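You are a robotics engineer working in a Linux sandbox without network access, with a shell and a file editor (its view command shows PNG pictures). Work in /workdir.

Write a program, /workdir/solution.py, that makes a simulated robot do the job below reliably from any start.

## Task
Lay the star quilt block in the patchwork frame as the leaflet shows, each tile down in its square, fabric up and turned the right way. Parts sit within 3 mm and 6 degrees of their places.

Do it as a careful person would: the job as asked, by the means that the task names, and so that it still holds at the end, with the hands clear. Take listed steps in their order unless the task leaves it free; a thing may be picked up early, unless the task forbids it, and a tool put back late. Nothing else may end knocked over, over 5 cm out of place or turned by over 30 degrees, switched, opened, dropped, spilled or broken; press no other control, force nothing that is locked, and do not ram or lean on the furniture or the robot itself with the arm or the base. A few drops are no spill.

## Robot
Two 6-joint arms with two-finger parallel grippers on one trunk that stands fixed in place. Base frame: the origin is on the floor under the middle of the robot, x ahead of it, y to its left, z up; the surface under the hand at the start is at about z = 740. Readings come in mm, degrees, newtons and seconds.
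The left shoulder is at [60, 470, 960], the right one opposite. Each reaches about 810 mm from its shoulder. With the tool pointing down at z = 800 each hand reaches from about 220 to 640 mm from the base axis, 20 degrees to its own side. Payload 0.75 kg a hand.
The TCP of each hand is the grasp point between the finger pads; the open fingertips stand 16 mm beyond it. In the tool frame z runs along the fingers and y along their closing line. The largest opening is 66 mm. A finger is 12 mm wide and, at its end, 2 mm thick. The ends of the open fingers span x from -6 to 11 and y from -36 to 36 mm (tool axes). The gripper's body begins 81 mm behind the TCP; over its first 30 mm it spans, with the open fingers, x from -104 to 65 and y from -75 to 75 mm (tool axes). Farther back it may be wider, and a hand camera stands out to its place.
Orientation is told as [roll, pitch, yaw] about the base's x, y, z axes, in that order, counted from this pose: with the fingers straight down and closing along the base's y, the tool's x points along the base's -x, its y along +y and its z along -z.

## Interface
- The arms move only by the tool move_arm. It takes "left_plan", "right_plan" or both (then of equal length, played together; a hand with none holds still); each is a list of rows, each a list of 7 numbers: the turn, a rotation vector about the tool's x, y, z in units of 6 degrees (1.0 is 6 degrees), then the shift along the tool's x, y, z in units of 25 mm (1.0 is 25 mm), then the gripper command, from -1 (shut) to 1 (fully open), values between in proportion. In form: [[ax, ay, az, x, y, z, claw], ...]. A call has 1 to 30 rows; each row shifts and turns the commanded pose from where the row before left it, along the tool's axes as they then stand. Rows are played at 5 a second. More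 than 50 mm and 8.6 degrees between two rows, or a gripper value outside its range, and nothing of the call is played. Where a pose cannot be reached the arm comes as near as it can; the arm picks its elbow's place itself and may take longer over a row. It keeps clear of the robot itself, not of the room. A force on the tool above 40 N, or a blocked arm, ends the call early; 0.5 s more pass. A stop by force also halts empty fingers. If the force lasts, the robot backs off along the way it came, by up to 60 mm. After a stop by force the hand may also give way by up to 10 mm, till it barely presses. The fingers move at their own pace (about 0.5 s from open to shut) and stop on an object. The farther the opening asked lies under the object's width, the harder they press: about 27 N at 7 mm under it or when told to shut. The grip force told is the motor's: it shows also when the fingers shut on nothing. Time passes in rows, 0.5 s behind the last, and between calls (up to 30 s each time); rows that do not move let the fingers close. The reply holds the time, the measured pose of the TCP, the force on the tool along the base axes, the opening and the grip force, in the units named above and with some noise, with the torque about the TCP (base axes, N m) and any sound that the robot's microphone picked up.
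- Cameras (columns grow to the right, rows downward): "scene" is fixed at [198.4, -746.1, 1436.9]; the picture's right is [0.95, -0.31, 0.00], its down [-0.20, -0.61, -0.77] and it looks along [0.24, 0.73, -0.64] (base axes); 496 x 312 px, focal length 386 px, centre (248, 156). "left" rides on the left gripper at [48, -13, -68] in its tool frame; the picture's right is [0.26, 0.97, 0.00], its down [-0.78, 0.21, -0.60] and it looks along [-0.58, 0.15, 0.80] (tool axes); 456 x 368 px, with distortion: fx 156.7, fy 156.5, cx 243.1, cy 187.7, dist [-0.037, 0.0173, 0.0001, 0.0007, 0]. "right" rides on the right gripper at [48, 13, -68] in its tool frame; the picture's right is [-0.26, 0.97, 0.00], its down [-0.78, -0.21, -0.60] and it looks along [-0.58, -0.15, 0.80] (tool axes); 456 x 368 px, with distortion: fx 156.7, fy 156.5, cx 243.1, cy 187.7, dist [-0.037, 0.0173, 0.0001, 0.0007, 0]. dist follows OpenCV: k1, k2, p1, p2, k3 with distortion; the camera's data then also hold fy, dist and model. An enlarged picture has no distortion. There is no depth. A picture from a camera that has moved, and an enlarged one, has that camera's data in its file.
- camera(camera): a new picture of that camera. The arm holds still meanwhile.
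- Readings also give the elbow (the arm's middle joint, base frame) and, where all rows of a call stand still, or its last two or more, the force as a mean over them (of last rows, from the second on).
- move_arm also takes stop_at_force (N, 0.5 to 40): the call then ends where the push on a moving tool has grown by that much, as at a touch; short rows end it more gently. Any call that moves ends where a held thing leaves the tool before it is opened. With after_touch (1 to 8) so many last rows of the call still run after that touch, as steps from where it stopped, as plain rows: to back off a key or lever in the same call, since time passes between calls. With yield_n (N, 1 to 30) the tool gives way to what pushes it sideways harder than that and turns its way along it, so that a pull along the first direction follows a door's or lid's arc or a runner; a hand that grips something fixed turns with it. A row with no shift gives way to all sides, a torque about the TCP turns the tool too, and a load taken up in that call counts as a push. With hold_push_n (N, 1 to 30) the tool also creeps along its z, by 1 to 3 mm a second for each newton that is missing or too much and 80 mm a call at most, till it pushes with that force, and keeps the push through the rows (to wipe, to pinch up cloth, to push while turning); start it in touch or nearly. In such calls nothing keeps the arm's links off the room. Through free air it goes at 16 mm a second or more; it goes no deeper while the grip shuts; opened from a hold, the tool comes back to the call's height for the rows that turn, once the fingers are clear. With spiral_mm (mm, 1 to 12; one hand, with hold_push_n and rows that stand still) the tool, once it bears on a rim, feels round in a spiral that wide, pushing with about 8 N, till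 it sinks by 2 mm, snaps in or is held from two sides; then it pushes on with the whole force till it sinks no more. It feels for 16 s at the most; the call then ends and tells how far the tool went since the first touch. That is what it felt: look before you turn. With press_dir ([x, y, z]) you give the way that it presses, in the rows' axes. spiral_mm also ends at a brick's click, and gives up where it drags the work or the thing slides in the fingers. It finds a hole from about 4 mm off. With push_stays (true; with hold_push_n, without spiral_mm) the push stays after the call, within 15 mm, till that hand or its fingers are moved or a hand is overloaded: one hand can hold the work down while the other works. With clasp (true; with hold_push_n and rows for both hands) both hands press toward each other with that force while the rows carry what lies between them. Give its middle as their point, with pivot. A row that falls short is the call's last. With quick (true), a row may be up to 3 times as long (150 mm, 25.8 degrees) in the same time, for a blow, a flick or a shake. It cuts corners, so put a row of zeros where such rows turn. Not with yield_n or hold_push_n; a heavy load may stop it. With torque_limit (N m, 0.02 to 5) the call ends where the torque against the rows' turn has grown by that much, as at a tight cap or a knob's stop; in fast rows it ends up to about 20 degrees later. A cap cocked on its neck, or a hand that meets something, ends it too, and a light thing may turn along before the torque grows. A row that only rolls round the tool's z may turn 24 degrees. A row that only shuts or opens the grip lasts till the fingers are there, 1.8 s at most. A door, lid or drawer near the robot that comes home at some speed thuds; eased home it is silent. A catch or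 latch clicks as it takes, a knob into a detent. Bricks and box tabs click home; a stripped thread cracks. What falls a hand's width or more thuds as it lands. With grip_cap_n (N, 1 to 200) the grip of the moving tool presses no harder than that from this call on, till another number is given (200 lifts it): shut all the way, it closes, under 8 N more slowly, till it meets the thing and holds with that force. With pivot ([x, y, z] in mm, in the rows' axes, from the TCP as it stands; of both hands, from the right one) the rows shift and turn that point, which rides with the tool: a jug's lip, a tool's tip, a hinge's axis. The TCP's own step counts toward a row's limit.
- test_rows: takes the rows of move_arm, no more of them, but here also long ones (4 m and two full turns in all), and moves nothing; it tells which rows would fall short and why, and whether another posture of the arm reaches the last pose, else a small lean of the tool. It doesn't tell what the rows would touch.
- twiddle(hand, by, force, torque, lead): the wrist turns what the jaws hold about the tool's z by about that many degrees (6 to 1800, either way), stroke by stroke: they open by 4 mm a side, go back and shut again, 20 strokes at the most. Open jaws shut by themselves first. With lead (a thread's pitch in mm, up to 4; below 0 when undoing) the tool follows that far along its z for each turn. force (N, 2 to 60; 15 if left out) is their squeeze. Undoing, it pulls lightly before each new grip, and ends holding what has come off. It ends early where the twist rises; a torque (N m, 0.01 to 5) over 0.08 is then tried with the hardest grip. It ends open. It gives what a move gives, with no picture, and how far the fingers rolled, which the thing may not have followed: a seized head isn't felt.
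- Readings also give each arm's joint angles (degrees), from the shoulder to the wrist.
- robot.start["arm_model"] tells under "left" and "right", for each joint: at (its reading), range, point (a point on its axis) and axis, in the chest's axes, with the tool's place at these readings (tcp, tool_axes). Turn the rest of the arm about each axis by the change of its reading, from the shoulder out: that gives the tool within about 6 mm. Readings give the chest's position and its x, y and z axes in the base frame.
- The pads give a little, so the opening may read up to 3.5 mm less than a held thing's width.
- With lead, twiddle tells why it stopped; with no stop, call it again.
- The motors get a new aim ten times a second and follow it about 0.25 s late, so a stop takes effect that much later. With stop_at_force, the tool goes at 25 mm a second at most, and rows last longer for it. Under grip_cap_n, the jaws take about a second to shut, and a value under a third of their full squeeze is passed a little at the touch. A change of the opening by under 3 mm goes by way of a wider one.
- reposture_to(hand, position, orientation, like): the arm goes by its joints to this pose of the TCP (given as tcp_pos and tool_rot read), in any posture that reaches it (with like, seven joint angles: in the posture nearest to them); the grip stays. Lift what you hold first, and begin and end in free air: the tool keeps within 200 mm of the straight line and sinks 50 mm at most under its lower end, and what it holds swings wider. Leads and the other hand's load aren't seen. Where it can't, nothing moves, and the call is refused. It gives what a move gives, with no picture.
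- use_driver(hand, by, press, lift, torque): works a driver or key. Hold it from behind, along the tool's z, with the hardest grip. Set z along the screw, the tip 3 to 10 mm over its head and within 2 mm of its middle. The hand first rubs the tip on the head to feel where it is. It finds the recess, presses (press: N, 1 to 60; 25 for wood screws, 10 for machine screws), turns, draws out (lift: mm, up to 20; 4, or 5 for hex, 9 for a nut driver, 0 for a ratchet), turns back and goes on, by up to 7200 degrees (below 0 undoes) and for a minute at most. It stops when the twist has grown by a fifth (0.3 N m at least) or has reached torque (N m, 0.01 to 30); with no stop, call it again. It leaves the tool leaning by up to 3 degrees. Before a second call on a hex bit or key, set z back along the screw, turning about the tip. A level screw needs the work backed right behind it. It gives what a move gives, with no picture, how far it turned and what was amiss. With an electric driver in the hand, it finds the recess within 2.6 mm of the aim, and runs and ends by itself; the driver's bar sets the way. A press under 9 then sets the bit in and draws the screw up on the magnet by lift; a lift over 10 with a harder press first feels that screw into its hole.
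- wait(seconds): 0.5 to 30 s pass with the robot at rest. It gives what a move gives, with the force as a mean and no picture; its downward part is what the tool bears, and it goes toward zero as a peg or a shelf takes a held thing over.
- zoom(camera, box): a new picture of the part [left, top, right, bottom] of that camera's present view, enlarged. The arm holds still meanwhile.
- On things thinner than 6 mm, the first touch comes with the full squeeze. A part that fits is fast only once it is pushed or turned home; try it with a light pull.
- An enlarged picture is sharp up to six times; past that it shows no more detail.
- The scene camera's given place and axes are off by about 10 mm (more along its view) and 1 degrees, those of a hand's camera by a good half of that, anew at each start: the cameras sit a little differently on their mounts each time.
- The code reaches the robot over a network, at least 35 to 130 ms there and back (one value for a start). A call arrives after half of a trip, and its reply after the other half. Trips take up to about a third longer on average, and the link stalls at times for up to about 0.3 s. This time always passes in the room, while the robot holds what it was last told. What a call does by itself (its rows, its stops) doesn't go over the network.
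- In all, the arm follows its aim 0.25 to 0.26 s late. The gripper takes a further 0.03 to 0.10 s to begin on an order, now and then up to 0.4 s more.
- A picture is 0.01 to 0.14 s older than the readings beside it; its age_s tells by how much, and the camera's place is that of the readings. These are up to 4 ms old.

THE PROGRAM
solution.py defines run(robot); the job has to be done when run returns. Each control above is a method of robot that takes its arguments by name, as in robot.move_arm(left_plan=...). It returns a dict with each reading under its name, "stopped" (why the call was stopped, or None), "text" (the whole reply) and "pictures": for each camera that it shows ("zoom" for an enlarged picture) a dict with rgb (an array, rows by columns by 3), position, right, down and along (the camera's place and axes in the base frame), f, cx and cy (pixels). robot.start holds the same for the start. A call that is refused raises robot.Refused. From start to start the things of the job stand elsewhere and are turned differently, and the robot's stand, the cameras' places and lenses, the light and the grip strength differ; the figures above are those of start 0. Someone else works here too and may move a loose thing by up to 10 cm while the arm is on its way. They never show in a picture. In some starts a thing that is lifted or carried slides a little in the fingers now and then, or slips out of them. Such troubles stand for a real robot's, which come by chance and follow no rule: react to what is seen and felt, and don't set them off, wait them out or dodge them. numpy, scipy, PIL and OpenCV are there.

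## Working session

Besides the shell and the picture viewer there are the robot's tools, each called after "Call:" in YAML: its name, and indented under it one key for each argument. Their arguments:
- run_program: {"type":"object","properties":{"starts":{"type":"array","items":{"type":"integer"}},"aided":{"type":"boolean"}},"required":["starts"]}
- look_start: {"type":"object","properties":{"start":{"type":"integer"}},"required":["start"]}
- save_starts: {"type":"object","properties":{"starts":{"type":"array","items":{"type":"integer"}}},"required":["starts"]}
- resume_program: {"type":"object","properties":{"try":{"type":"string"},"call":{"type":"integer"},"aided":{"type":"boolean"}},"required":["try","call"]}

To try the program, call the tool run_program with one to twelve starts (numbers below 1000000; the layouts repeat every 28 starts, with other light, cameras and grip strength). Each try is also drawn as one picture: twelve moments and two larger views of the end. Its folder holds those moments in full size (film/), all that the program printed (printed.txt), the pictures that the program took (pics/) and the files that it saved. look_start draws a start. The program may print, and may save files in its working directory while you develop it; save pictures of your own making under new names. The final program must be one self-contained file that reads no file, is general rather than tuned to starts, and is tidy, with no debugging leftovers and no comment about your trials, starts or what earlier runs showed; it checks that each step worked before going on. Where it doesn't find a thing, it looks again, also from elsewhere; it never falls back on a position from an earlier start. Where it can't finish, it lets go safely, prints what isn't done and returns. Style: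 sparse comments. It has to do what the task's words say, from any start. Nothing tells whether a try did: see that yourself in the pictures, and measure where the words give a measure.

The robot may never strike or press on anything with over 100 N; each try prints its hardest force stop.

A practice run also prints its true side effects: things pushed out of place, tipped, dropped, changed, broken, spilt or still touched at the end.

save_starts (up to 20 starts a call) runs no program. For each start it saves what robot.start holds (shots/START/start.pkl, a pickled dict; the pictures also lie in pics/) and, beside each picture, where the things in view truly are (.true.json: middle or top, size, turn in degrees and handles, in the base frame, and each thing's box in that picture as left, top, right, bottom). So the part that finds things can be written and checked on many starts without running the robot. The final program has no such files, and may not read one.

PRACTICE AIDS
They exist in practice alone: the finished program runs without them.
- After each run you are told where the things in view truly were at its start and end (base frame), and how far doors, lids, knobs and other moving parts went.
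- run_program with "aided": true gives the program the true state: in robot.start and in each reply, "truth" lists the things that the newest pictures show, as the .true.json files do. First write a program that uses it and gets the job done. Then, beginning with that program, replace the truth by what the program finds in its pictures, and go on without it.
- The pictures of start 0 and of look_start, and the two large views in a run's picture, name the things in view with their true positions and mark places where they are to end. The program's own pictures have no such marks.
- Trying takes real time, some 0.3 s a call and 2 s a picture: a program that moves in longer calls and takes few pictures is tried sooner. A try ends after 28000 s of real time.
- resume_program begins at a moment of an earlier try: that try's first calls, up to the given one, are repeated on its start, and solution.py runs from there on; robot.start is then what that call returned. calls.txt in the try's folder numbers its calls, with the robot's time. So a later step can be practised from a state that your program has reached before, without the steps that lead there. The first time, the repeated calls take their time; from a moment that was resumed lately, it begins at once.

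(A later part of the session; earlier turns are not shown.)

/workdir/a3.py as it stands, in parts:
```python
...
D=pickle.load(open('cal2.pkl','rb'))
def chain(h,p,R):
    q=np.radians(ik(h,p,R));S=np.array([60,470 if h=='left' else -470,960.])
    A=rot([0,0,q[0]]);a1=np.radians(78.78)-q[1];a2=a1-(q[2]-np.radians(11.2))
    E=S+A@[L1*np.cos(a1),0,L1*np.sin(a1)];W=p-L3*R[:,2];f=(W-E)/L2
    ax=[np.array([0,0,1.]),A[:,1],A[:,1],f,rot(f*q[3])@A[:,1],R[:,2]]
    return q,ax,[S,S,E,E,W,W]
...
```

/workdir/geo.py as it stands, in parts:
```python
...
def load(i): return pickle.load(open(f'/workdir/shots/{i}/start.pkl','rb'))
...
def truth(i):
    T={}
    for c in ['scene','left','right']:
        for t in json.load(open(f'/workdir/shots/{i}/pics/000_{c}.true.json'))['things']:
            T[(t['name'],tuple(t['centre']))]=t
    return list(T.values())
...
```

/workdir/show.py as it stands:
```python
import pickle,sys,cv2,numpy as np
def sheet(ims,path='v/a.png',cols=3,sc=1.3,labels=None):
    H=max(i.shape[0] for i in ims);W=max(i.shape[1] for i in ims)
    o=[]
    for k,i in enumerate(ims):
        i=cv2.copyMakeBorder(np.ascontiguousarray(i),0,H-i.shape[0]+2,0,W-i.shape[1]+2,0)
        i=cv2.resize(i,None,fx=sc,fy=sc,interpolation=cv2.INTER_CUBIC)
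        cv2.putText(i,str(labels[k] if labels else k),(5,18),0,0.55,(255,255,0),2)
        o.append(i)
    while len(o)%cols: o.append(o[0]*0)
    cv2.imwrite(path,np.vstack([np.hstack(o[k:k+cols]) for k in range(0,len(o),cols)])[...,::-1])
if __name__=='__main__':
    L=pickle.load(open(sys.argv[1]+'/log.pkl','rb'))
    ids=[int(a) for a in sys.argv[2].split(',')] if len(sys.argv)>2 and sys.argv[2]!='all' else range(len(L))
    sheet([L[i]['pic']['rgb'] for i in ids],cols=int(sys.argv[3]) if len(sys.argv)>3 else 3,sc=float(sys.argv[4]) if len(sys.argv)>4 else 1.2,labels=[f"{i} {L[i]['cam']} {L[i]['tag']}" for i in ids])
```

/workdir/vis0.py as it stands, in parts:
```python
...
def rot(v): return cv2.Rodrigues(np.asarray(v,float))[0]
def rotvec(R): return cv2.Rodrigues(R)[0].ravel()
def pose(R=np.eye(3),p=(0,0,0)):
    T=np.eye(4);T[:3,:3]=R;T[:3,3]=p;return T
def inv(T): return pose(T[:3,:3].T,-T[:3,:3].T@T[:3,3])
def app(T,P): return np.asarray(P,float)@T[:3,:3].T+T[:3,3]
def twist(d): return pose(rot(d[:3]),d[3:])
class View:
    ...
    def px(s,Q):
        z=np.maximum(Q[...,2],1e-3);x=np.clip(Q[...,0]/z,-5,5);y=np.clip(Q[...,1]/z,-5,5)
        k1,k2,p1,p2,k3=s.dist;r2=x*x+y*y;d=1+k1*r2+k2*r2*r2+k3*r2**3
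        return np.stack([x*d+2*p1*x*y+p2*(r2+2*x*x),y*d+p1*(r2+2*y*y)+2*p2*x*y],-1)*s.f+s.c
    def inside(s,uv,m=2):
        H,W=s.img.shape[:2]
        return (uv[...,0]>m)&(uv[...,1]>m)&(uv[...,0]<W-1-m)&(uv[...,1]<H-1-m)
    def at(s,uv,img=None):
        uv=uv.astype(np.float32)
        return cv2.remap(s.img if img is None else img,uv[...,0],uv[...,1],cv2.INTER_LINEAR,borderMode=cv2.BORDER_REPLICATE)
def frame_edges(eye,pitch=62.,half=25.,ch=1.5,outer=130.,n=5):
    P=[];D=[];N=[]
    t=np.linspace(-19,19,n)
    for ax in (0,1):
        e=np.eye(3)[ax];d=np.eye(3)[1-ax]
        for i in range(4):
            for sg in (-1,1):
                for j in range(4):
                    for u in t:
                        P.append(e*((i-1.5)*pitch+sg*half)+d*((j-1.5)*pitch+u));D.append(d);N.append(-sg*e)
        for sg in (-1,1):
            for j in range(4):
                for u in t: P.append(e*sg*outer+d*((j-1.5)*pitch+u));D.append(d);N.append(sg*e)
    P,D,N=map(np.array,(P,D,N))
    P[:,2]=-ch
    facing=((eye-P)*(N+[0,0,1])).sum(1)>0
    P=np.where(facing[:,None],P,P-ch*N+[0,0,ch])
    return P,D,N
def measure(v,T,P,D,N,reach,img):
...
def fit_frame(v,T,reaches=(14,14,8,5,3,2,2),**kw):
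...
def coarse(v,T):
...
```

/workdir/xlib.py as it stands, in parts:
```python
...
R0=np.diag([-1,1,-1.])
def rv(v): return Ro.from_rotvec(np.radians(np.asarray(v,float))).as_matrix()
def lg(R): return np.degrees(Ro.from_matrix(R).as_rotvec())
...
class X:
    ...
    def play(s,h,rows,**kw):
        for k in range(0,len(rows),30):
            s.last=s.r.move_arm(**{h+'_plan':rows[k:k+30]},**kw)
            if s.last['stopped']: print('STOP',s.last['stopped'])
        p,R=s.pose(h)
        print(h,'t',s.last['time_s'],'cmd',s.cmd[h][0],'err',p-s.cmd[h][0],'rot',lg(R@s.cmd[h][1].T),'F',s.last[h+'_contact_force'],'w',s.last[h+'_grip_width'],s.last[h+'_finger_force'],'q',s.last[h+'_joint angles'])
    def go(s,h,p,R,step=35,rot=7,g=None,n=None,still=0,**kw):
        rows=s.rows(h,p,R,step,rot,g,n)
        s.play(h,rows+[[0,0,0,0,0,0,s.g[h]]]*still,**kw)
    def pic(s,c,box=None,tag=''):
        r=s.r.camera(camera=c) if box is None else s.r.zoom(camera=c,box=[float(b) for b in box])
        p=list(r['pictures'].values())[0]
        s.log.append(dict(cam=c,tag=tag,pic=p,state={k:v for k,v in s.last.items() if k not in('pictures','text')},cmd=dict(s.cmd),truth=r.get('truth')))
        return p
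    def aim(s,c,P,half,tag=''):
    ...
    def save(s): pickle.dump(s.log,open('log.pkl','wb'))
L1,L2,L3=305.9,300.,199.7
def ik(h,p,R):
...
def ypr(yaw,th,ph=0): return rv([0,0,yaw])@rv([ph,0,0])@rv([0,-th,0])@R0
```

```bash
cd /workdir; cat > a4.py <<'E'
exec(open('a3.py').read().split('for st in D:')[0])
for st in D:
  for h in ('right','left'):
    rows=[];ys=[];ex=[]
    for cam,s,read,true,ni,cmd in D[st]:
        if cam!=h: continue
        p=np.array(s[h+'_tcp_pos']);R=Ro.from_euler('xyz',s[h+'_tool_rot'],degrees=True).as_matrix()@R0
        q,ax,pt=chain(h,p,R);c=read[:3,3]
        J=np.array([np.r_[a,np.cross(a,c-b)*np.pi/180] for a,b in zip(ax,pt)]).T
        M=np.zeros((6,6));M[:3,:3]=R;M[3:,3:]=R
        masses=[(pt[1]/2+pt[2]/2,.8),(pt[2]/2+pt[4]/2,.7),(pt[4]+R[:,2]*80,.9)]
        tau=[sum(m*np.cross(P-pt[j],[0,0,-1])@ax[j] for P,m in masses[{0:0,1:0,2:1,3:2,4:2,5:2}[j]:])/300 for j in range(6)]
        qc=np.radians(ik(h,*cmd[h]))
        z=np.zeros(3)
        links=np.array([np.r_[z,(pt[2]-pt[1])/L1],np.r_[z,ax[3]],np.r_[z,ax[1]],np.r_[z,ax[4]],np.r_[z,np.cross(ax[1],ax[0])],np.r_[z,np.cross(ax[4],ax[3])]]).T
        base=np.array([np.r_[a,np.cross(a,c-pt[0])*np.pi/180] for a in np.eye(3)[:2]]+[np.r_[z,a] for a in np.eye(3)]).T
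        scale=np.r_[z,(true[:3,3]-[480,0,755])/100][:,None]
        rows.append(np.hstack([J,M]));ex.append([J*tau,J*np.tanh(np.degrees(qc-q)/.2),links,base,scale,J*(q-[0,.7,1.2,0,1,0])])
        ys.append(np.r_[np.degrees(rotvec(true[:3,:3]@read[:3,:3].T)),true[:3,3]-c])
    y=np.array(ys);w=np.tile([1/.1]*3+[1/.3]*3,len(y))
    print(st,h)
    for name,sel in (('grav+base',[0,3]),('grav+link',[0,2]),('grav+scale',[0,4]),('grav+gain',[0,5]),('g+l+b',[0,2,3]),('+sgn',[0,2,3,1])):
        A=np.vstack([np.hstack([r]+[e[k] for k in sel]) for r,e in zip(rows,ex)])
        sd=np.r_[[2]*6,[.6]*3,[5]*3,[3]*(A.shape[1]-12)]
        x=np.linalg.solve(A.T@(A*w[:,None]**2)+np.diag(1/sd**2),A.T@(y.ravel()*w**2))
        print('   ',name,(y.ravel()-A@x).reshape(-1,6).std(0),x[12:] if name in('g+l+b',) else x[-6:] if name=='+sgn' else '')
E
python3 a4.py
cat > a5.py <<'E'
from vis0 import *
import pickle
from scipy.optimize import minimize
L=pickle.load(open('runs/006_start0/log.pkl','rb'));F=pose(p=(482,-30,755))
v=View(L[0]['pic']);sc,T=coarse(v,inv(v.read)@F);T=fit_frame(v,T)[0];print((F@inv(T))[:3,3]-v.read[:3,3])
v=View(L[3]['pic']);T3=fit_frame(v,inv(v.read@inv(View(L[0]['pic']).read)@F@inv(T))@F)[0]
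for k,T0 in ((1,T),(4,T3)):
  v=View(L[k]['pic'])
  for half in (24.75,25,25.25,25.5):
    print(k,half,[(ch,round(float(np.mean(np.minimum(np.abs(fit_frame(v,T0,(3,2,1.5,1.5),half=half,ch=ch,n=9)[4][3]),1.5))),3)) for ch in (1,1.5,2)])
v=View(L[4]['pic']);T4=fit_frame(v,T3,(3,2,1.5,1.5),n=9)[0];C=inv(T4)
def ray(u): 
    u=(np.array(u)-[961.8,0]+.5)/2.1-.5; return C[:3,:3]@np.r_[(u-v.c)/v.f,1]
def atz(u,z): d=ray(u);return (C[:3,3]+d*(z-C[2,3])/d[2]).round(2)
def atx(u,x): d=ray(u);return (C[:3,3]+d*(x-C[0,3])/d[0]).round(2)
print(C[:3,3]);print([atz(u,0) for u in [(1160,245),(1624,142),(1632,521),(1257,596)]])
print([atx(u,-68) for u in [(1617,511),(1268,573),(1611,499),(1269,559)]])
E
python3 a5.py
```

```text
0 right
    grav+base [0.08 0.08 0.04 0.38 0.49 0.32] 
    grav+link [0.11 0.09 0.05 0.57 1.37 0.47] 
    grav+scale [0.23 0.11 0.09 0.78 1.46 0.61] 
    grav+gain [0.24 0.12 0.24 0.68 1.16 0.61] 
    g+l+b [0.06 0.06 0.04 0.25 0.28 0.25] [  0.     0.06  -0.65   0.36   0.74  -0.     2.17   2.9    0.24  -0.21   0.49  -0.08  -0.1    0.24 -12.46  -4.93   2.12]
    +sgn [0.06 0.06 0.03 0.25 0.28 0.24] [ 0.   -0.   -0.01 -0.   -0.02 -0.02]
0 left
    grav+base [0.08 0.09 0.07 0.59 0.56 0.46] 
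    grav+link [0.14 0.07 0.09 0.85 1.73 0.45] 
    grav+scale [0.26 0.16 0.22 1.22 1.87 0.84] 
    grav+gain [0.26 0.17 0.32 1.07 1.53 0.83] 
    g+l+b [0.06 0.06 0.07 0.29 0.27 0.33] [  0.     0.25  -0.85   0.68   1.42  -0.     2.39   2.96   0.22   0.81   1.8   -1.05  -0.06   0.16 -17.6    3.08  -0.09]
    +sgn [0.06 0.06 0.07 0.28 0.27 0.31] [ 0.01 -0.    0.01  0.05  0.02  0.01]
1 right
    grav+base [0.1  0.09 0.07 0.54 0.44 0.4 ] 
    grav+link [0.07 0.07 0.07 0.4  0.57 0.38] 
    grav+scale [0.14 0.12 0.06 0.29 0.37 0.45] 
    grav+gain [0.14 0.11 0.08 0.32 0.31 0.36] 
    g+l+b [0.06 0.06 0.05 0.29 0.26 0.36] [ 0.   -0.03 -0.2   1.14  1.22  0.    3.19  2.27  2.32  1.05  1.07 -1.06 -0.19  0.34 -6.45 -2.73  0.46]
    +sgn [0.06 0.06 0.05 0.28 0.25 0.34] [ 0.01 -0.03 -0.03  0.01 -0.01 -0.01]
1 left
    grav+base [0.07 0.08 0.04 0.35 0.62 0.4 ] 
    grav+link [0.04 0.08 0.03 0.46 0.42 0.17] 
    grav+scale [0.07 0.08 0.05 0.29 0.36 0.25] 
    grav+gain [0.07 0.07 0.08 0.31 0.35 0.15] 
    g+l+b [0.04 0.07 0.03 0.27 0.22 0.14] [ 0.    0.08 -0.06  0.29  0.18 -0.    2.11  3.51  0.69  0.02  0.32 -0.2   0.01 -0.05 -2.77  3.8   2.01]
    +sgn [0.04 0.07 0.04 0.26 0.22 0.12] [-0.    0.02  0.12  0.   -0.    0.02]
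7 right
    grav+base [0.07 0.09 0.06 0.55 0.55 0.97] 
    grav+link [0.1  0.08 0.04 0.54 0.49 0.94] 
    grav+scale [0.18 0.1  0.16 0.52 0.96 1.04] 
    grav+gain [0.16 0.09 0.17 0.41 0.77 1.11] 
    g+l+b [0.08 0.09 0.06 0.4  0.43 0.91] [ 0.    0.07  0.63 -0.96  1.74 -0.    1.46 -1.79 -0.45  0.75  5.85 -1.26 -0.65  0.56  1.9  -3.59 -1.93]
    +sgn [0.07 0.08 0.06 0.41 0.41 0.81] [ 0.02 -0.05  0.02  0.02 -0.04  0.01]
7 left
    grav+base [0.12 0.08 0.04 0.42 0.86 0.4 ] 
    grav+link [0.1  0.09 0.04 0.81 0.45 0.37] 
    grav+scale [0.17 0.08 0.09 0.35 0.58 0.38] 
    grav+gain [0.17 0.08 0.13 0.44 0.61 0.34] 
    g+l+b [0.08 0.06 0.04 0.23 0.3  0.27] [ 0.    0.01  0.03  2.04  0.74 -0.    2.85  2.99  0.69  0.17  1.99  0.48 -0.32 -0.35 -1.56  7.34  4.44]
    +sgn [0.08 0.06 0.04 0.2  0.29 0.26] [-0.02 -0.01  0.01  0.1   0.01  0.01]
[57.68097005 -3.66242698  6.34921575]
1 24.75 [(1, 0.401), (1.5, 0.397), (2, 0.399)]
1 25 [(1, 0.241), (1.5, 0.244), (2, 0.244)]
1 25.25 [(1, 0.68), (1.5, 0.675), (2, 0.673)]
1 25.5 [(1, 0.847), (1.5, 0.842), (2, 0.843)]
4 24.75 [(1, 0.069), (1.5, 0.047), (2, 0.05)]
4 25 [(1, 0.075), (1.5, 0.052), (2, 0.069)]
4 25.25 [(1, 0.07), (1.5, 0.051), (2, 0.057)]
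4 25.5 [(1, 0.076), (1.5, 0.065), (2, 0.056)]
[-112.58134038 -147.65339293  117.80975154]
[array([ -69.74, -169.78,    0.  ]), array([ -69.83, -115.64,    0.  ]), array([ -15.36, -115.38,    0.  ]), array([ -13.74, -171.03,    0.  ])]
[array([ -68.  , -133.47,   62.48]), array([ -68.  , -157.42,   62.43]), array([ -68.  , -133.49,   61.08]), array([ -68.  , -157.34,   60.89])]
```

```bash
cd /workdir; sed -i 's/sc,T=coarse(v,inv(v.read)@F);/sc,T=coarse(v,inv(v.read)@F);T=T@pose(p=(62,0,0));/' a5.py; python3 a5.py
cat >> vis0.py <<'E'
def tile_edges(n=9):
    P=[];D=[];N=[]
    for k in range(4):
        R=rot([0,0,k*np.pi/2])
        for u in np.linspace(-20,20,n): P.append(R@[24,u,0]);D.append(R[:,1]);N.append(R[:,0])
    return tuple(map(np.array,(P,D,N)))
def fit_tile_xy(v,T):
    img=cv2.GaussianBlur(v.img.max(2),(0,0),.5)
    for reach in (4,3,2):
        P,D,N=tile_edges()
        m,n,ok,R=measure(v,T,P,D,N,reach,img)
        ok=v.inside(m)
        P,m,n,R=P[ok],m[ok],n[ok],R[ok]
        for it in range(4):
            r=((v.px(app(T,P))-m)*n).sum(1)
            J=np.stack([(((v.px(app(T@twist(e*h),P))-m)*n).sum(1)-r)/h for e,h in zip(np.eye(6),[1e-4]*3+[1e-2]*3)],1)
            w=1/(1+(r/(R*.3))**2)**2
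            H=J.T@(J*w[:,None])+np.diag([1e9,1e9,10,.01,.01,1e6])
            T=T@twist(-np.linalg.solve(H,J.T@(w*r)))
    return T,np.median(np.abs(r))
E
cat > a6.py <<'E'
from vis0 import *
from geo import truth
import pickle
np.set_printoptions(precision=1,suppress=True,linewidth=200)
D=pickle.load(open('cal2.pkl','rb'))
for st in (0,1):
    L=pickle.load(open(f'runs/007_start{st}/log.pkl','rb'))
    for t in truth(st):
        if t['name'][0]!='g': continue
        E=[]
        for e,o in zip(L,D[st]):
            v=View(e['pic']);W=pose(rot([0,0,np.radians(t['yaw'])]),(*t['centre'][:2],758));T=inv(o[3])@W
            u=v.px(T[:3,3])
            if T[2,3]<30 or not v.inside(u,40) or u[1]>150 or T[:3,2]@T[:3,3]/np.linalg.norm(T[:3,3])>-.5: continue
            T2,r=fit_tile_xy(v,T);E.append((o[3]@T2)[:3,3]-W[:3,3])
        if E: print(st,t['centre'],len(E),np.median(E,0),np.std(E,0))
E
python3 a6.py
```

```text
[-3.26134727 -3.26990585  7.36355857]
1 24.75 [(1, 0.385), (1.5, 0.376), (2, 0.38)]
1 25 [(1, 0.239), (1.5, 0.235), (2, 0.24)]
1 25.25 [(1, 0.652), (1.5, 0.653), (2, 0.653)]
1 25.5 [(1, 0.841), (1.5, 0.842), (2, 0.844)]
4 24.75 [(1, 0.451), (1.5, 0.458), (2, 0.446)]
4 25 [(1, 0.363), (1.5, 0.371), (2, 0.364)]
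4 25.25 [(1, 0.598), (1.5, 0.689), (2, 0.686)]
4 25.5 [(1, 0.734), (1.5, 0.729), (2, 0.721)]
[-158.84161045  -98.41351145  114.3016892 ]
[array([-118.9 , -119.09,    0.  ]), array([-119.15,  -66.79,    0.  ]), array([-67.04, -66.47,   0.  ]), array([ -65.44, -119.91,    0.  ])]
[array([-68.  , -68.06,  -1.57]), array([ -68.  , -117.7 ,   -1.59]), array([-68.  , -68.08,  -4.51]), array([ -68.  , -117.53,   -4.83])]
0 [340.0, -327.0, 750.0] 1 [-1.9 -2.3  0. ] [0. 0. 0.]
0 [445.0, 242.0, 750.0] 2 [-1.5  1.5 -0. ] [0.3 0.3 0. ]
0 [605.0, 160.0, 750.0] 1 [ 0.4  1.6 -0. ] [0. 0. 0.]
0 [525.0, -302.0, 750.0] 3 [-1.1 -1.7 -0. ] [0.5 0.5 0. ]
1 [415.0, -252.0, 750.0] 4 [-1.2 -1.7  0. ] [0.7 0.4 0. ]
1 [655.0, 210.0, 750.0] 2 [-0.5  0.8  0. ] [0.5 0.4 0. ]
1 [574.0, -267.0, 750.0] 3 [-1.6 -1.3  0. ] [0.7 0.8 0. ]
```

```bash
cd /workdir
sed -i 's/pitch=62.,half=25.,ch=1.5,outer=130./pitch=61.6,half=24.8,ch=1.5,outer=129.2/' vis0.py
sed -i "s/print(h,'t'/s.say(h,'t'/; s/^    def save(s).*/    def say(s,*a): print(*a,file=open('dbg.txt','a'))\n&/" xlib.py
cat > e3.py <<'E'
def run(robot):
    x=X(robot)
    x.go('left',[450,260,960],ypr(-90,54))
    x.go('right',[450,-60,850],ypr(0,0),g=0.45)
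    x.pic('left'); x.aim('left',[460,-60,920],130); x.aim('left',[450,-60,860],45)
    x.go('right',[450,-60,850],ypr(-90,0))
    x.aim('left',[460,-60,920],130); x.aim('left',[450,-60,860],45)
    x.go('left',[400,400,960],ypr(-20,0))
    x.go('left',[400,560,830],ypr(0,-20))
    x.go('right',[380,-500,830],ypr(0,-20))
    for h in ('left','right'):
        for g in (1,.5,0,-.5):
            x.go(h,*x.cmd[h],g=g,still=3)
            x.pic(h,[150,110,340,260],str(x.last[h+'_grip_width']))
        x.go(h,*x.cmd[h],g=.5,still=3);x.pic(h)
    x.save()
E
cat xlib.py e3.py > solution.py
```

```text
(no output)
```

Call:
run_program:
  starts: [0]

```text
start 0: the program ran to its end; ended at 33 s after 31 calls; force stops 0; side effects: none; picture: runs/008_start0/film.png
truly, at the start (base frame, mm): yellow and black patch tile middle [525.0, 160.0, 750.0], turned -180.0 degrees; red and white patch tile middle [357.0, -209.0, 750.0], turned -78.0 degrees; red and white patch tile middle [507.0, -382.0, 750.0], turned 89.0 degrees; green dotted patch tile middle [340.0, -327.0, 750.0], turned 24.0 degrees; yellow and black patch tile middle [445.0, 160.0, 750.0], turned -90.0 degrees; red and white patch tile middle [445.0, -220.0, 750.0], turned 93.0 degrees; red and white patch tile middle [525.0, 242.0, 750.0], turned -176.0 degrees; green dotted patch tile middle [445.0, 242.0, 750.0], turned 88.0 degrees; yellow and black patch tile middle [605.0, -220.0, 750.0], turned 0.0 degrees; red and white patch tile middle [365.0, 242.0, 750.0], turned 89.0 degrees; red and white patch tile middle [668.0, -311.0, 750.0], turned 14.0 degrees; green dotted patch tile middle [605.0, 160.0, 750.0], turned 92.0 degrees; yellow and black patch tile middle [525.0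, -220.0, 750.0], turned 177.0 degrees; red and white patch tile middle [607.0, 284.0, 750.0], turned -176.0 degrees; red and white patch tile middle [320.0, 164.0, 750.0], turned -141.0 degrees; green dotted patch tile middle [525.0, -302.0, 750.0], turned 3.0 degrees
truly, at the end (base frame, mm): yellow and black patch tile middle [525.0, 160.0, 750.0], turned -180.0 degrees; red and white patch tile middle [357.0, -209.0, 750.0], turned -78.0 degrees; red and white patch tile middle [507.0, -382.0, 750.0], turned 89.0 degrees; green dotted patch tile middle [340.0, -327.0, 750.0], turned 24.0 degrees; yellow and black patch tile middle [445.0, 160.0, 750.0], turned -90.0 degrees; red and white patch tile middle [445.0, -220.0, 750.0], turned 93.0 degrees; red and white patch tile middle [525.0, 242.0, 750.0], turned -176.0 degrees; green dotted patch tile middle [445.0, 242.0, 750.0], turned 88.0 degrees; yellow and black patch tile middle [605.0, -220.0, 750.0], turned 0.0 degrees; red and white patch tile middle [365.0, 242.0, 750.0], turned 89.0 degrees; red and white patch tile middle [668.0, -311.0, 750.0], turned 14.0 degrees; green dotted patch tile middle [605.0, 160.0, 750.0], turned 92.0 degrees; red and white patch tile middle [607.0, 284.0, 750.0], turned -176.0 degrees; red fabric middle [664.0, -573.0, 761.0], its own corners [[726.0, -625.0, 754.0], [672.0, -479.0, 743.0], [664.0, -615.0, 785.0], [642.0, -731.0, 741.0]], 20% lying open
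```

```bash
cd /workdir; d=$(ls -d runs/*_start0 | tail -1); echo $d; python3 show.py $d 1,2,3,4,10,11,12,14 4 1.05
```

```text
runs/008_start0
```

View /workdir/v/a.png

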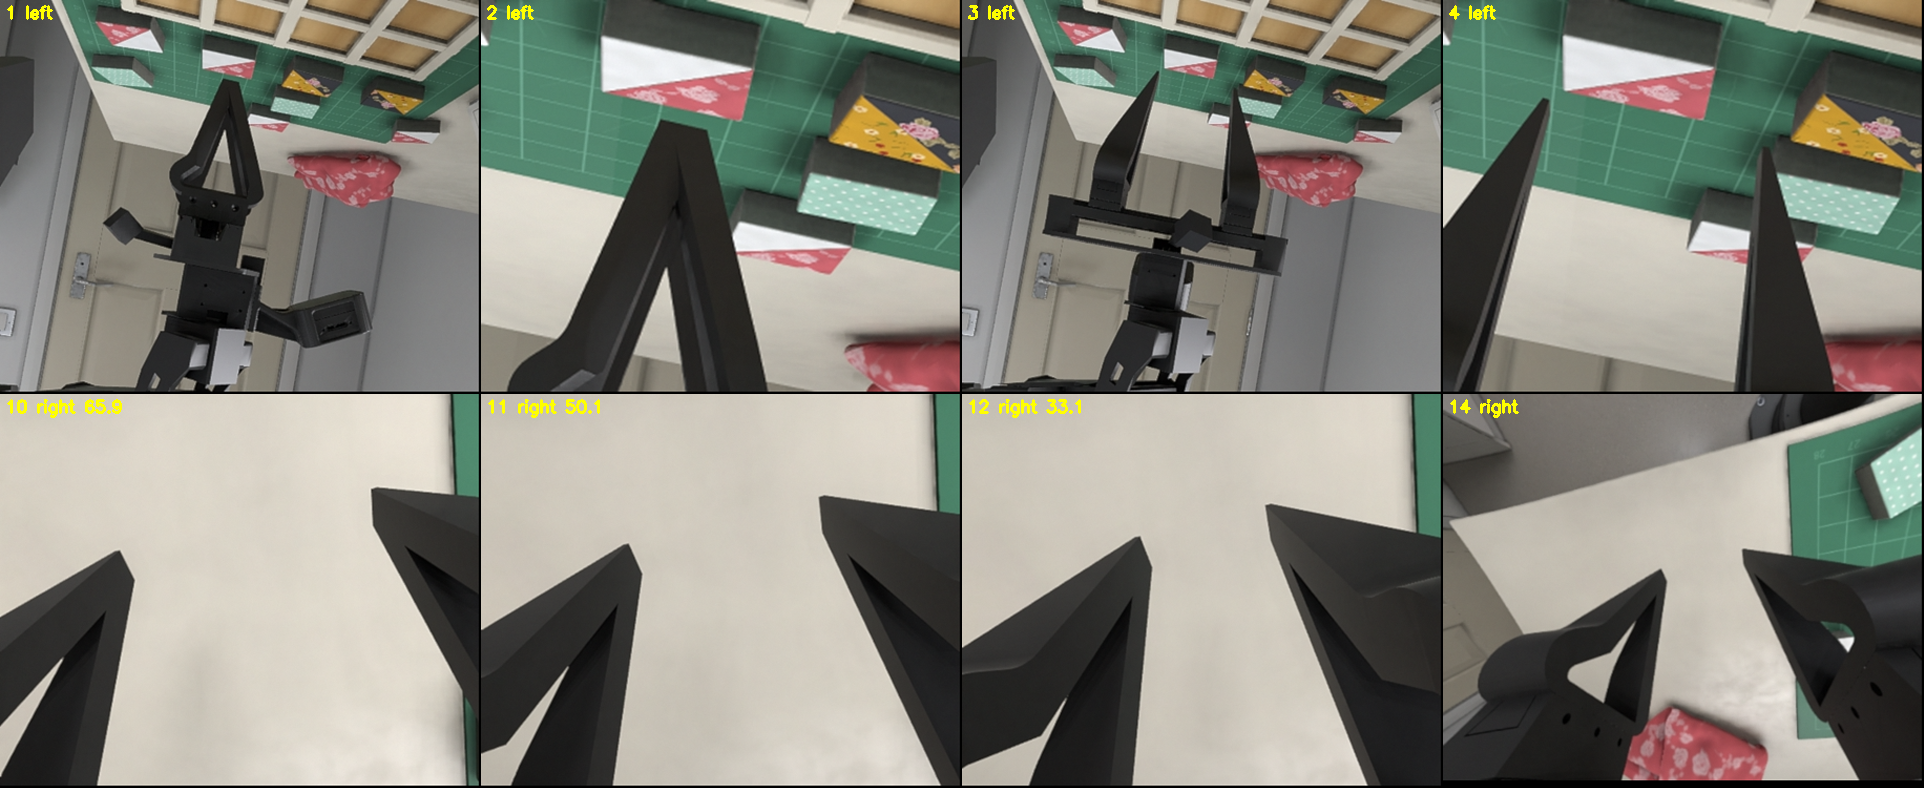

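```bash
cd /workdir; cat > a7.py <<'E'
from vis0 import *
from xlib import Ro,R0
import pickle
np.set_printoptions(precision=2,suppress=True,linewidth=200)
L=pickle.load(open('runs/008_start0/log.pkl','rb'))
def tool(e,h): s=e['state'];return pose(Ro.from_euler('xyz',s[h+'_tool_rot'],degrees=True).as_matrix()@R0,s[h+'_tcp_pos'])
F=pose(p=(482,-30,755));v=View(L[0]['pic']);T=inv(v.read)@F
c=v.read.copy();c[:3,:3]=rot(np.radians([-1.5,-3,-1.5]))@c[:3,:3];c[:3,3]+=[-7,-10,-8]
T,ni,*_=fit_frame(v,inv(c)@F);cam=F@inv(T);print(ni,cam[:3,3]-v.read[:3,3])
ims=[]
for k,ax in ((1,0),(3,1)):
    v=View(L[k]['pic']);W=tool(L[k],'right');W[:3,:3]=rot(np.radians([1,-1,2.5]))@W[:3,:3];W[:3,3]+=[-8,-2,0]
    a=np.arange(-150,150,1/2.5);z=np.arange(-190,50,1/2.5);A,Z=np.meshgrid(a,z);G=np.zeros(A.shape+(3,));G[...,ax]=A;G[...,2]=Z
    im=v.at(v.px(app(inv(cam)@W,G)));im=(255*(im/255)**.6).astype(np.uint8)
    for t in range(-140,150,20): cv2.line(im,(int((t+150)*2.5),0),(int((t+150)*2.5),600),(255,255,0),1);cv2.putText(im,str(t),(int((t+150)*2.5),595),0,.4,(0,0,255))
    for t in range(-180,50,20): cv2.line(im,(0,int((t+190)*2.5)),(750,int((t+190)*2.5)),(255,255,0),1);cv2.putText(im,str(t),(0,int((t+190)*2.5)),0,.4,(0,0,255))
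    ims.append(im)
cv2.imwrite('v/a.png',np.hstack(ims)[...,::-1])
# silhouette lines of the fingers
for h,ks in (('left',(5,6,7,8)),('right',(10,11,12,13))):
  for k in ks:
    v=View(L[k]['pic']);m=(cv2.GaussianBlur(v.img.max(2),(0,0),.6)<135).astype(np.uint8)
    cs=sorted(cv2.findContours(m,cv2.RETR_EXTERNAL,cv2.CHAIN_APPROX_NONE)[0],key=cv2.contourArea)[-2:]
    print(h,L[k]['tag'],[cv2.approxPolyDP(c,1.2,True)[:,0].tolist() for c in cs])
E
python3 a7.py
```

```text
113 [  8.99 -48.56  -3.84]
left 65.8 [[[67, 61], [0, 60], [0, 218], [69, 106], [69, 62]], [[366, 139], [346, 175], [385, 348], [385, 352], [376, 372], [455, 372], [455, 183]]]
left 50.0 [[[99, 70], [0, 75], [0, 319], [106, 116], [109, 72]], [[334, 131], [316, 165], [351, 372], [455, 372], [455, 194], [343, 134]]]
left 33.0 [[[151, 83], [139, 81], [0, 95], [0, 372], [40, 371], [145, 125]], [[298, 122], [283, 157], [283, 166], [307, 372], [455, 372], [455, 194], [451, 204], [448, 205], [305, 123]]]
left 17.0 [[[188, 93], [181, 91], [0, 122], [0, 372], [97, 372], [179, 135]], [[264, 114], [251, 150], [263, 372], [378, 372], [378, 369], [381, 372], [455, 372], [455, 195], [443, 220], [273, 116]]]
right 65.9 [[[428, 0], [428, 39], [430, 43], [429, 51], [431, 62], [429, 71], [432, 82], [432, 94], [417, 95], [361, 89], [354, 90], [355, 124], [440, 282], [440, 306], [438, 311], [441, 315], [443, 372], [455, 372], [455, 97], [438, 95], [436, 93], [439, 91], [439, 89], [438, 90], [436, 88], [433, 7], [436, 0]], [[113, 149], [108, 150], [0, 212], [0, 315], [56, 253], [59, 253], [0, 364], [0, 372], [92, 372], [127, 181], [127, 176]]]
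right 50.1 [[[428, 0], [427, 4], [430, 15], [429, 51], [431, 54], [432, 75], [431, 96], [433, 99], [434, 109], [432, 111], [332, 97], [322, 98], [325, 132], [438, 372], [455, 372], [455, 0]], [[140, 143], [136, 143], [0, 224], [0, 341], [22, 334], [80, 262], [81, 263], [36, 353], [29, 372], [125, 372], [153, 171]]]
right 33.1 [[[169, 136], [163, 137], [0, 241], [0, 356], [8, 351], [73, 326], [97, 292], [98, 294], [74, 344], [64, 372], [162, 371], [180, 164]], [[455, 0], [427, 0], [427, 71], [430, 83], [429, 115], [432, 126], [431, 131], [419, 130], [303, 106], [289, 106], [295, 142], [386, 372], [455, 372]]]
right 17.0 [[[196, 129], [178, 139], [38, 235], [16, 252], [0, 261], [0, 372], [57, 372], [58, 358], [65, 345], [113, 322], [116, 323], [107, 343], [98, 372], [198, 371], [207, 160]], [[434, 0], [428, 0], [427, 2], [430, 16], [431, 38], [429, 52], [432, 62], [433, 90], [431, 98], [434, 115], [434, 158], [264, 112], [259, 114], [266, 147], [340, 372], [455, 372], [455, 164], [439, 158], [434, 39]]]
```

View /workdir/v/a.png

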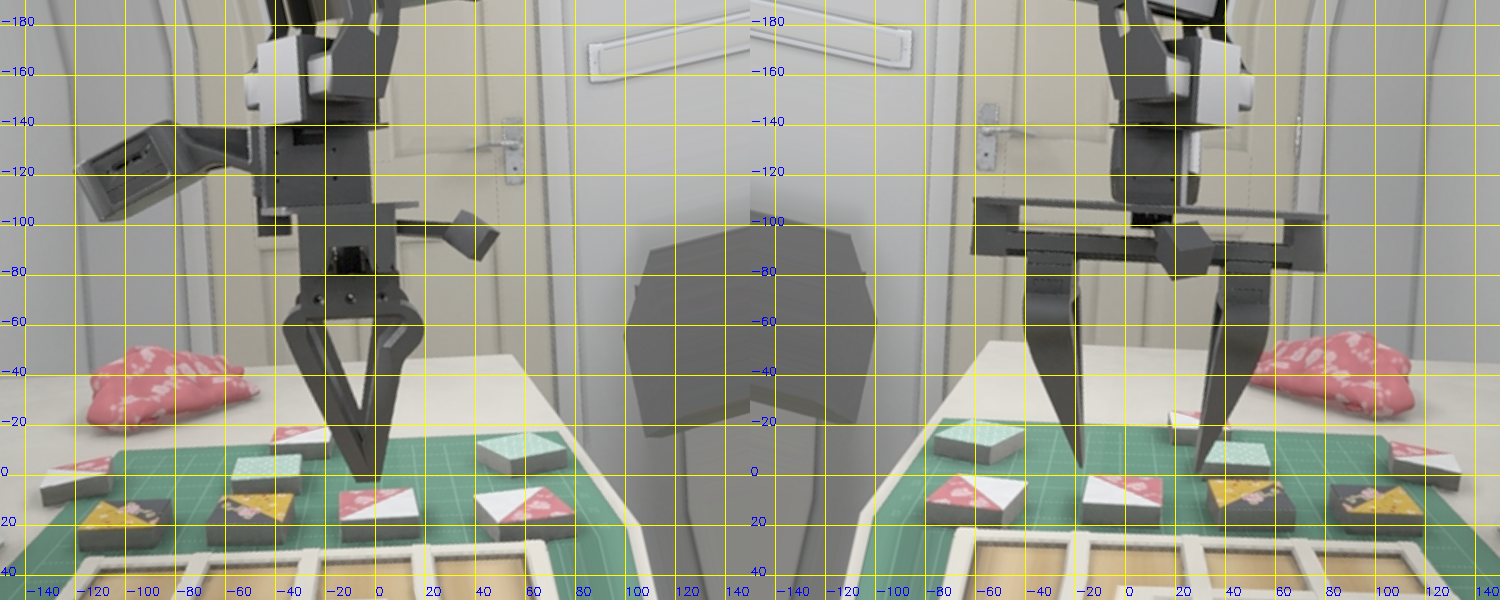

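```bash
cd /workdir; cat >> xlib.py <<'E'
def fk(h,q):
    S=np.array([60,470 if h=='left' else -470,960.]);a1=78.78-q[1];a2=a1-(q[2]-11.2)
    A=rv([0,0,q[0]]);F=A@rv([0,-a2,0])
    R=F@rv([q[3],0,0])@rv([0,q[4],0])@rv([q[5],0,0])@np.array([[0,0,-1],[0,1,0],[1,0,0.]]).T
    return S+A@rv([0,-a1,0])@[L1,0,0]+F@[L2,0,0]+L3*R[:,2],R
E
cat > e4.py <<'E'
def run(robot):
    x=X(robot);rng=np.random.default_rng(1);rec=[]
    x.go('left',[330,430,980],ypr(0,0))
    h='right'
    def jgo(q,n=None,still=0,tag=''):
        q0=ik(h,*x.cmd[h]);n=n or int(np.abs(q-q0).max()/3)+1
        x.play(h,sum((x.rows(h,*fk(h,q0+(q-q0)*k/n),step=49,rot=8.5) for k in range(1,n+1)),[])+[[0,0,0,0,0,0,1]]*still)
        rec.append((tag,q.copy(),ik(h,*x.pose(h)),x.last[h+'_joint angles'],x.last[h+'_contact_force'],x.last['time_s']))
    for p,a in (([400,-120,830],(-90,-10,0)),([570,-10,830],(-180,-35,-15))):
        q=ik(h,p,ypr(*a));print(q)
        jgo(q,tag='go');jgo(q,still=3,tag='still');jgo(q,still=10,tag='still')
        for j in range(6):
            for s in [1]*5+[-1]*7+[1]*2:
                q[j]+=s*[.25,.5,.5,.4,.4,.4][j];jgo(q,tag=j)
        for k in range(10):
            q2=q+rng.choice([-1,1],6)*rng.uniform(1,3,6)*[.5,1,1.5,1,1,1];q2[1]=min(q2[1],69)
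            jgo(q2,n=3,tag='pre');jgo(q,n=3 if k<5 else 1,tag='back')
        for k in range(5):
            q2=q+rng.choice([-1,1],6)*rng.uniform(1,3,6)*[.5,1,1.5,1,1,1];q2[1]=min(q2[1],69)
            jgo(q2,n=3,tag='pre')
            A=np.array([.6,2,2,1,1,1]);rows=[]
            for m in range(8): rows+=x.rows(h,*fk(h,q+A*(-1)**m*(1-m/9)),step=49,rot=8.5)
            x.play(h,rows+x.rows(h,*fk(h,q)));rec.append(('dither',q.copy(),ik(h,*x.pose(h)),x.last[h+'_joint angles'],x.last[h+'_contact_force'],x.last['time_s']))
    pickle.dump(rec,open('rec.pkl','wb'))
E
cat xlib.py e4.py > solution.py; python3 -c "
from xlib import *
for p,a in (([400,-120,830],(-90,-10,0)),([570,-10,830],(-180,-35,-15))):
  q=ik('right',p,ypr(*a));print(q,fk('right',q)[0],lg(fk('right',q)[1].T@ypr(*a)),ypr(*a)[:,2]*10)"
```

```text
[ 42.8  31.7  89.9   9.3  51.9 127.5] [ 400. -120.  830.] [ 0. -0. -0.] [-0.   1.7 -9.8]
[  46.6   58.1   47.4  -23.7   42.3 -115.6] [570. -10. 830.] [ 0.  0. -0.] [ 5.7  2.1 -7.9]
```

Call:
run_program:
  starts: [0]

```text
start 0: the program ran to its end; ended at 252 s after 237 calls; force stops 0; side effects: none; picture: runs/009_start0/film.png
truly, at the start (base frame, mm): yellow and black patch tile middle [525.0, 160.0, 750.0], turned -180.0 degrees; red and white patch tile middle [357.0, -209.0, 750.0], turned -78.0 degrees; red and white patch tile middle [507.0, -382.0, 750.0], turned 89.0 degrees; green dotted patch tile middle [340.0, -327.0, 750.0], turned 24.0 degrees; yellow and black patch tile middle [445.0, 160.0, 750.0], turned -90.0 degrees; red and white patch tile middle [445.0, -220.0, 750.0], turned 93.0 degrees; red and white patch tile middle [525.0, 242.0, 750.0], turned -176.0 degrees; green dotted patch tile middle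 [445.0, 242.0, 750.0], turned 88.0 degrees; yellow and black patch tile middle [605.0, -220.0, 750.0], turned 0.0 degrees; red and white patch tile middle [365.0, 242.0, 750.0], turned 89.0 degrees; red and white patch tile middle [668.0, -311.0, 750.0], turned 14.0 degrees; green dotted patch tile middle [605.0, 160.0, 750.0], turned 92.0 degrees; yellow and black patch tile middle [525.0, -220.0, 750.0], turned 177.0 degrees; red and white patch tile middle [607.0, 284.0, 750.0], turned -176.0 degrees; red and white patch tile middle [320.0, 164.0, 750.0], turned -141.0 degrees; green dotted patch tile middle [525.0, -302.0, 750.0], turned 3.0 degrees
truly, at the end (base frame, mm): yellow and black patch tile middle [525.0, 160.0, 750.0], turned -180.0 degrees; red and white patch tile middle [357.0, -209.0, 750.0], turned -78.0 degrees; red and white patch tile middle [507.0, -382.0, 750.0], turned 89.0 degrees; green dotted patch tile middle [340.0, -327.0, 750.0], turned 24.0 degrees; yellow and black patch tile middle [445.0, 160.0, 750.0], turned -90.0 degrees; red and white patch tile middle [445.0, -220.0, 750.0], turned 93.0 degrees; red and white patch tile middle [525.0, 242.0, 750.0], turned -176.0 degrees; green dotted patch tile middle [445.0, 242.0, 750.0], turned 88.0 degrees; yellow and black patch tile middle [605.0, -220.0, 750.0], turned 0.0 degrees; red and white patch tile middle [365.0, 242.0, 750.0], turned 89.0 degrees; red and white patch tile middle [668.0, -311.0, 750.0], turned 14.0 degrees; green dotted patch tile middle [605.0, 160.0, 750.0], turned 92.0 degrees; yellow and black patch tile middle [525.0, -220.0, 750.0], turned 177.0 degrees; red and white patch tile middle [607.0, 284.0, 750.0], turned -176.0 degrees; red and white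 patch tile middle [320.0, 164.0, 750.0], turned -141.0 degrees; green dotted patch tile middle [525.0, -302.0, 750.0], turned 3.0 degrees
[ 42.8  31.7  89.9   9.3  51.9 127.5]
[  46.6   58.1   47.4  -23.7   42.3 -115.6]
```

```bash
cd /workdir; d=$(ls -d runs/*_start0 | tail -1); echo $d; python3 - $d <<'E'
import pickle,sys,numpy as np
np.set_printoptions(precision=2,suppress=True,linewidth=200)
R=pickle.load(open(sys.argv[1]+'/rec.pkl','rb'))
half=len(R)//2
for H in (R[:half],R[half:]):
    q0=H[0][1];print('pose',q0,H[0][2],H[0][3])
    for r in H[:3]: print(r[0],r[2]-r[1])
    for j in range(6):
        print(j,'pos',np.array([r[2][j]-q0[j] for r in H if r[0]==j]));print('  err',np.array([r[2][j]-r[1][j] for r in H if r[0]==j]))
    for a,b in zip(H,H[1:]):
        if b[0] in('back','dither'): print(b[0],np.sign(b[1]-a[1]).astype(int),b[2]-b[1],'%.1f'%(b[5]-a[5]))
E
```

```text
runs/009_start0
pose [ 42.84  31.7   89.92   9.31  51.9  127.5 ] [ 42.95  31.37  89.2    9.45  52.38 127.07] [42.9, 31.3, 0.0, 89.3, 9.5, 52.3, 127.0]
go [ 0.1  -0.32 -0.73  0.13  0.48 -0.44]
still [ 0.12 -0.29 -0.65  0.18  0.41 -0.16]
still [ 0.09 -0.22 -0.64  0.17  0.48 -0.2 ]
0 pos [ 0.21  0.47  0.52  0.98  1.02  1.04  0.82  0.74  0.54  0.17 -0.08 -0.28 -0.34 -0.3 ]
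  err [-0.04 -0.03 -0.23 -0.02 -0.23  0.04  0.07  0.24  0.29  0.17  0.17  0.22 -0.09 -0.3 ]
1 pos [0.02 0.47 0.71 1.29 2.03 2.03 2.07 2.08 1.71 1.32 0.66 0.22 0.21 0.17]
  err [-0.48 -0.53 -0.79 -0.71 -0.47  0.03  0.57  1.08  1.21  1.32  1.16  1.22  0.71  0.17]
2 pos [ 0.16  0.45  0.88  1.85  2.03  1.93  1.42  1.19  0.22  0.28 -0.61 -1.04 -0.97 -0.54]
  err [-0.34 -0.55 -0.62 -0.15 -0.47 -0.07 -0.08  0.19 -0.28  0.28 -0.11 -0.04 -0.47 -0.54]
3 pos [ 0.21  0.62  1.32  1.32  2.05  2.05  1.75  1.07  0.59  0.09 -0.35 -0.69 -0.06 -0.06]
  err [-0.19 -0.18  0.12 -0.28  0.05  0.45  0.55  0.27  0.19  0.09  0.05  0.11  0.34 -0.06]
4 pos [ 0.18  0.65  1.5   1.58  1.56  1.54  1.37  1.28  1.21  0.54 -0.07 -0.23  0.03  0.04]
  err [-0.22 -0.15  0.3  -0.02 -0.44 -0.06  0.17  0.48  0.81  0.54  0.33  0.57  0.43  0.04]
5 pos [ 0.45  0.45  0.95  1.32  1.76  1.76  1.43  0.99  0.4  -0.45 -0.45 -0.56 -0.55 -0.18]
  err [ 0.05 -0.35 -0.25 -0.28 -0.24  0.16  0.23  0.19 -0.   -0.45 -0.05  0.24 -0.15 -0.18]
back [ 1 -1 -1 -1  1  1] [-0.13  1.03  0.48  0.36 -0.17  0.05] 1.1
back [ 1  1 -1 -1 -1 -1] [-0.03 -0.17 -0.03  0.37  0.77  0.16] 1.2
back [-1  1 -1  1  1 -1] [ 0.16 -0.36  0.1  -0.02  0.1   0.1 ] 1.2
back [-1  1 -1  1  1 -1] [ 0.21 -0.35  0.34 -0.14 -0.14 -0.  ] 1.1
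back [ 1  1 -1 -1 -1  1] [-0.18 -0.04 -0.25  0.32  0.82 -0.14] 1.1
back [-1 -1 -1 -1 -1 -1] [0.17 0.96 0.65 0.01 0.33 0.27] 1.0
back [ 1  1  1  1  1 -1] [-0.3  -0.6  -0.14  0.2  -0.28 -0.22] 1.0
back [ 1 -1  1 -1 -1  1] [-0.25  1.25 -0.65  0.44  0.43 -0.3 ] 0.7
back [ 1 -1 -1  1 -1 -1] [-0.31  1.21  0.19 -0.25  0.48  0.18] 1.0
back [ 1  1 -1 -1 -1  1] [-0.08  0.29 -0.53  0.27  1.04 -0.01] 0.8
dither [ 1 -1 -1  1 -1  1] [-0.09  0.34  0.04 -0.06  0.16  0.1 ] 3.0
dither [ 1 -1 -1 -1  1  1] [ 0.13  0.28 -0.51 -0.    0.41  0.26] 2.9
dither [-1 -1  1  1  1  1] [ 0.24  0.55 -0.4   0.02  0.18  0.2 ] 3.2
dither [ 1  1  1 -1 -1  1] [ 0.14  0.5  -1.08  0.07  0.55  0.27] 3.2
dither [1 1 1 1 1 1] [ 0.09  0.36  0.3   0.14 -0.1   0.01] 3.1
pose [  46.56   58.06   47.44  -23.73   42.27 -115.6 ] [  46.52   58.49   46.28  -23.34   43.45 -115.48] [46.5, 58.5, 0.0, 46.3, -23.4, 43.5, -115.4]
go [-0.04  0.43 -1.16  0.4   1.17  0.11]
still [-0.02  0.45 -1.17  0.39  1.06 -0.06]
still [ 0.01  0.54 -1.31  0.32  1.16  0.08]
0 pos [ 0.24  0.42  0.71  0.9   1.12  1.12  0.72  0.58  0.36  0.24 -0.18 -0.56 -0.56 -0.18]
  err [-0.01 -0.08 -0.04 -0.1  -0.13  0.12 -0.03  0.08  0.11  0.24  0.07 -0.06 -0.31 -0.18]
1 pos [0.81 1.07 1.77 2.05 2.68 2.72 2.8  2.8  2.83 2.76 1.92 1.44 1.35 1.3 ]
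  err [0.31 0.07 0.27 0.05 0.18 0.72 1.3  1.8  2.33 2.76 2.42 2.44 1.85 1.3 ]
2 pos [-0.87 -0.57  0.43  0.41  0.47  0.41  0.52  0.2  -0.42 -0.9  -1.2  -2.03 -2.07 -1.56]
  err [-1.37 -1.57 -1.07 -1.59 -2.03 -1.59 -0.98 -0.8  -0.92 -0.9  -0.7  -1.03 -1.57 -1.56]
3 pos [ 0.63  0.85  1.79  2.09  2.19  2.09  2.02  1.9   1.06  0.79 -0.21 -0.06 -0.19  0.29]
  err [0.23 0.05 0.59 0.49 0.19 0.49 0.82 1.1  0.66 0.79 0.19 0.74 0.21 0.29]
4 pos [ 0.87  1.01  1.72  1.98  2.31  2.3   1.81  1.63  1.61  1.05 -0.17  0.32  0.19  0.29]
  err [0.47 0.21 0.52 0.38 0.31 0.7  0.61 0.83 1.21 1.05 0.23 1.12 0.59 0.29]
5 pos [-0.5  -0.31 -0.24  0.83  1.41  1.23  0.95  0.95 -0.13 -0.04 -0.64 -1.01 -0.88 -1.03]
  err [-0.9  -1.11 -1.44 -0.77 -0.59 -0.37 -0.25  0.15 -0.53 -0.04 -0.24 -0.21 -0.48 -1.03]
back [-1 -1 -1 -1  1 -1] [-0.1   1.77  0.4   0.59 -0.02 -0.42] 1.2
back [-1 -1  1 -1 -1  1] [-0.01  2.28 -1.47  0.34  0.98 -0.27] 1.2
back [-1 -1 -1  1 -1 -1] [ 0.02  2.29 -0.84  0.5   0.91 -0.48] 1.2
back [ 1 -1 -1 -1 -1 -1] [-0.38  2.71 -1.28  0.95  0.85 -0.93] 1.3
back [-1  1 -1 -1 -1  1] [ 0.13  0.49 -1.26  0.59  1.39 -0.62] 1.1
back [-1 -1 -1  1 -1  1] [-0.3   1.53 -0.19  0.38  0.59 -0.87] 0.8
back [ 1 -1  1 -1 -1 -1] [-0.22  1.82 -0.53  0.52  0.48 -0.3 ] 0.9
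back [-1  1  1  1  1 -1] [ 0.03 -0.71  0.52  0.14 -0.46  0.08] 1.0
back [ 1  1  1 -1 -1  1] [-0.33 -0.21 -0.78  0.59  0.66 -0.53] 0.9
back [-1  1 -1  1  1 -1] [-0.16 -0.19  0.25  0.17 -0.22 -0.12] 0.7
dither [-1 -1 -1  1  1  1] [-0.11  0.96 -1.59  0.3   0.96 -0.14] 3.2
dither [ 1 -1  1 -1  1 -1] [ 0.11  0.55 -0.33  0.25  0.55 -0.01] 3.2
dither [-1 -1  1  1 -1  1] [-0.04  1.58 -0.59  0.16  0.26 -0.11] 3.5
dither [ 1  1 -1 -1  1  1] [ 0.09  1.6  -1.69  0.26  1.01 -0.12] 3.2
dither [-1 -1  1  1 -1  1] [-0.09  1.37 -1.87  0.63  1.39 -0.88] 3.2
```

```bash
cd /workdir
cat > e5.py <<'E'
def run(robot):
    x=X(robot)
    x.go('left',[330,430,980],ypr(0,0))
    x.go('right',[393,-120,810],ypr(0,0),g=-1)
    x.pic('right')
    x.go('right',[393,-120,745],ypr(0,0),step=5,stop_at_force=8)
    x.cmd['right']=x.pose('right')
    for k in range(9):
        x.go('right',x.cmd['right'][0]+[-5,0,0],x.cmd['right'][1],step=2.5)
    x.pic('right')
    x.go('right',x.cmd['right'][0]+[20,0,0],x.cmd['right'][1])
    x.go('right',x.cmd['right'][0]+[0,0,60],x.cmd['right'][1])
    x.save()
E
cat xlib.py e5.py > solution.py
```

```text
(no output)
```

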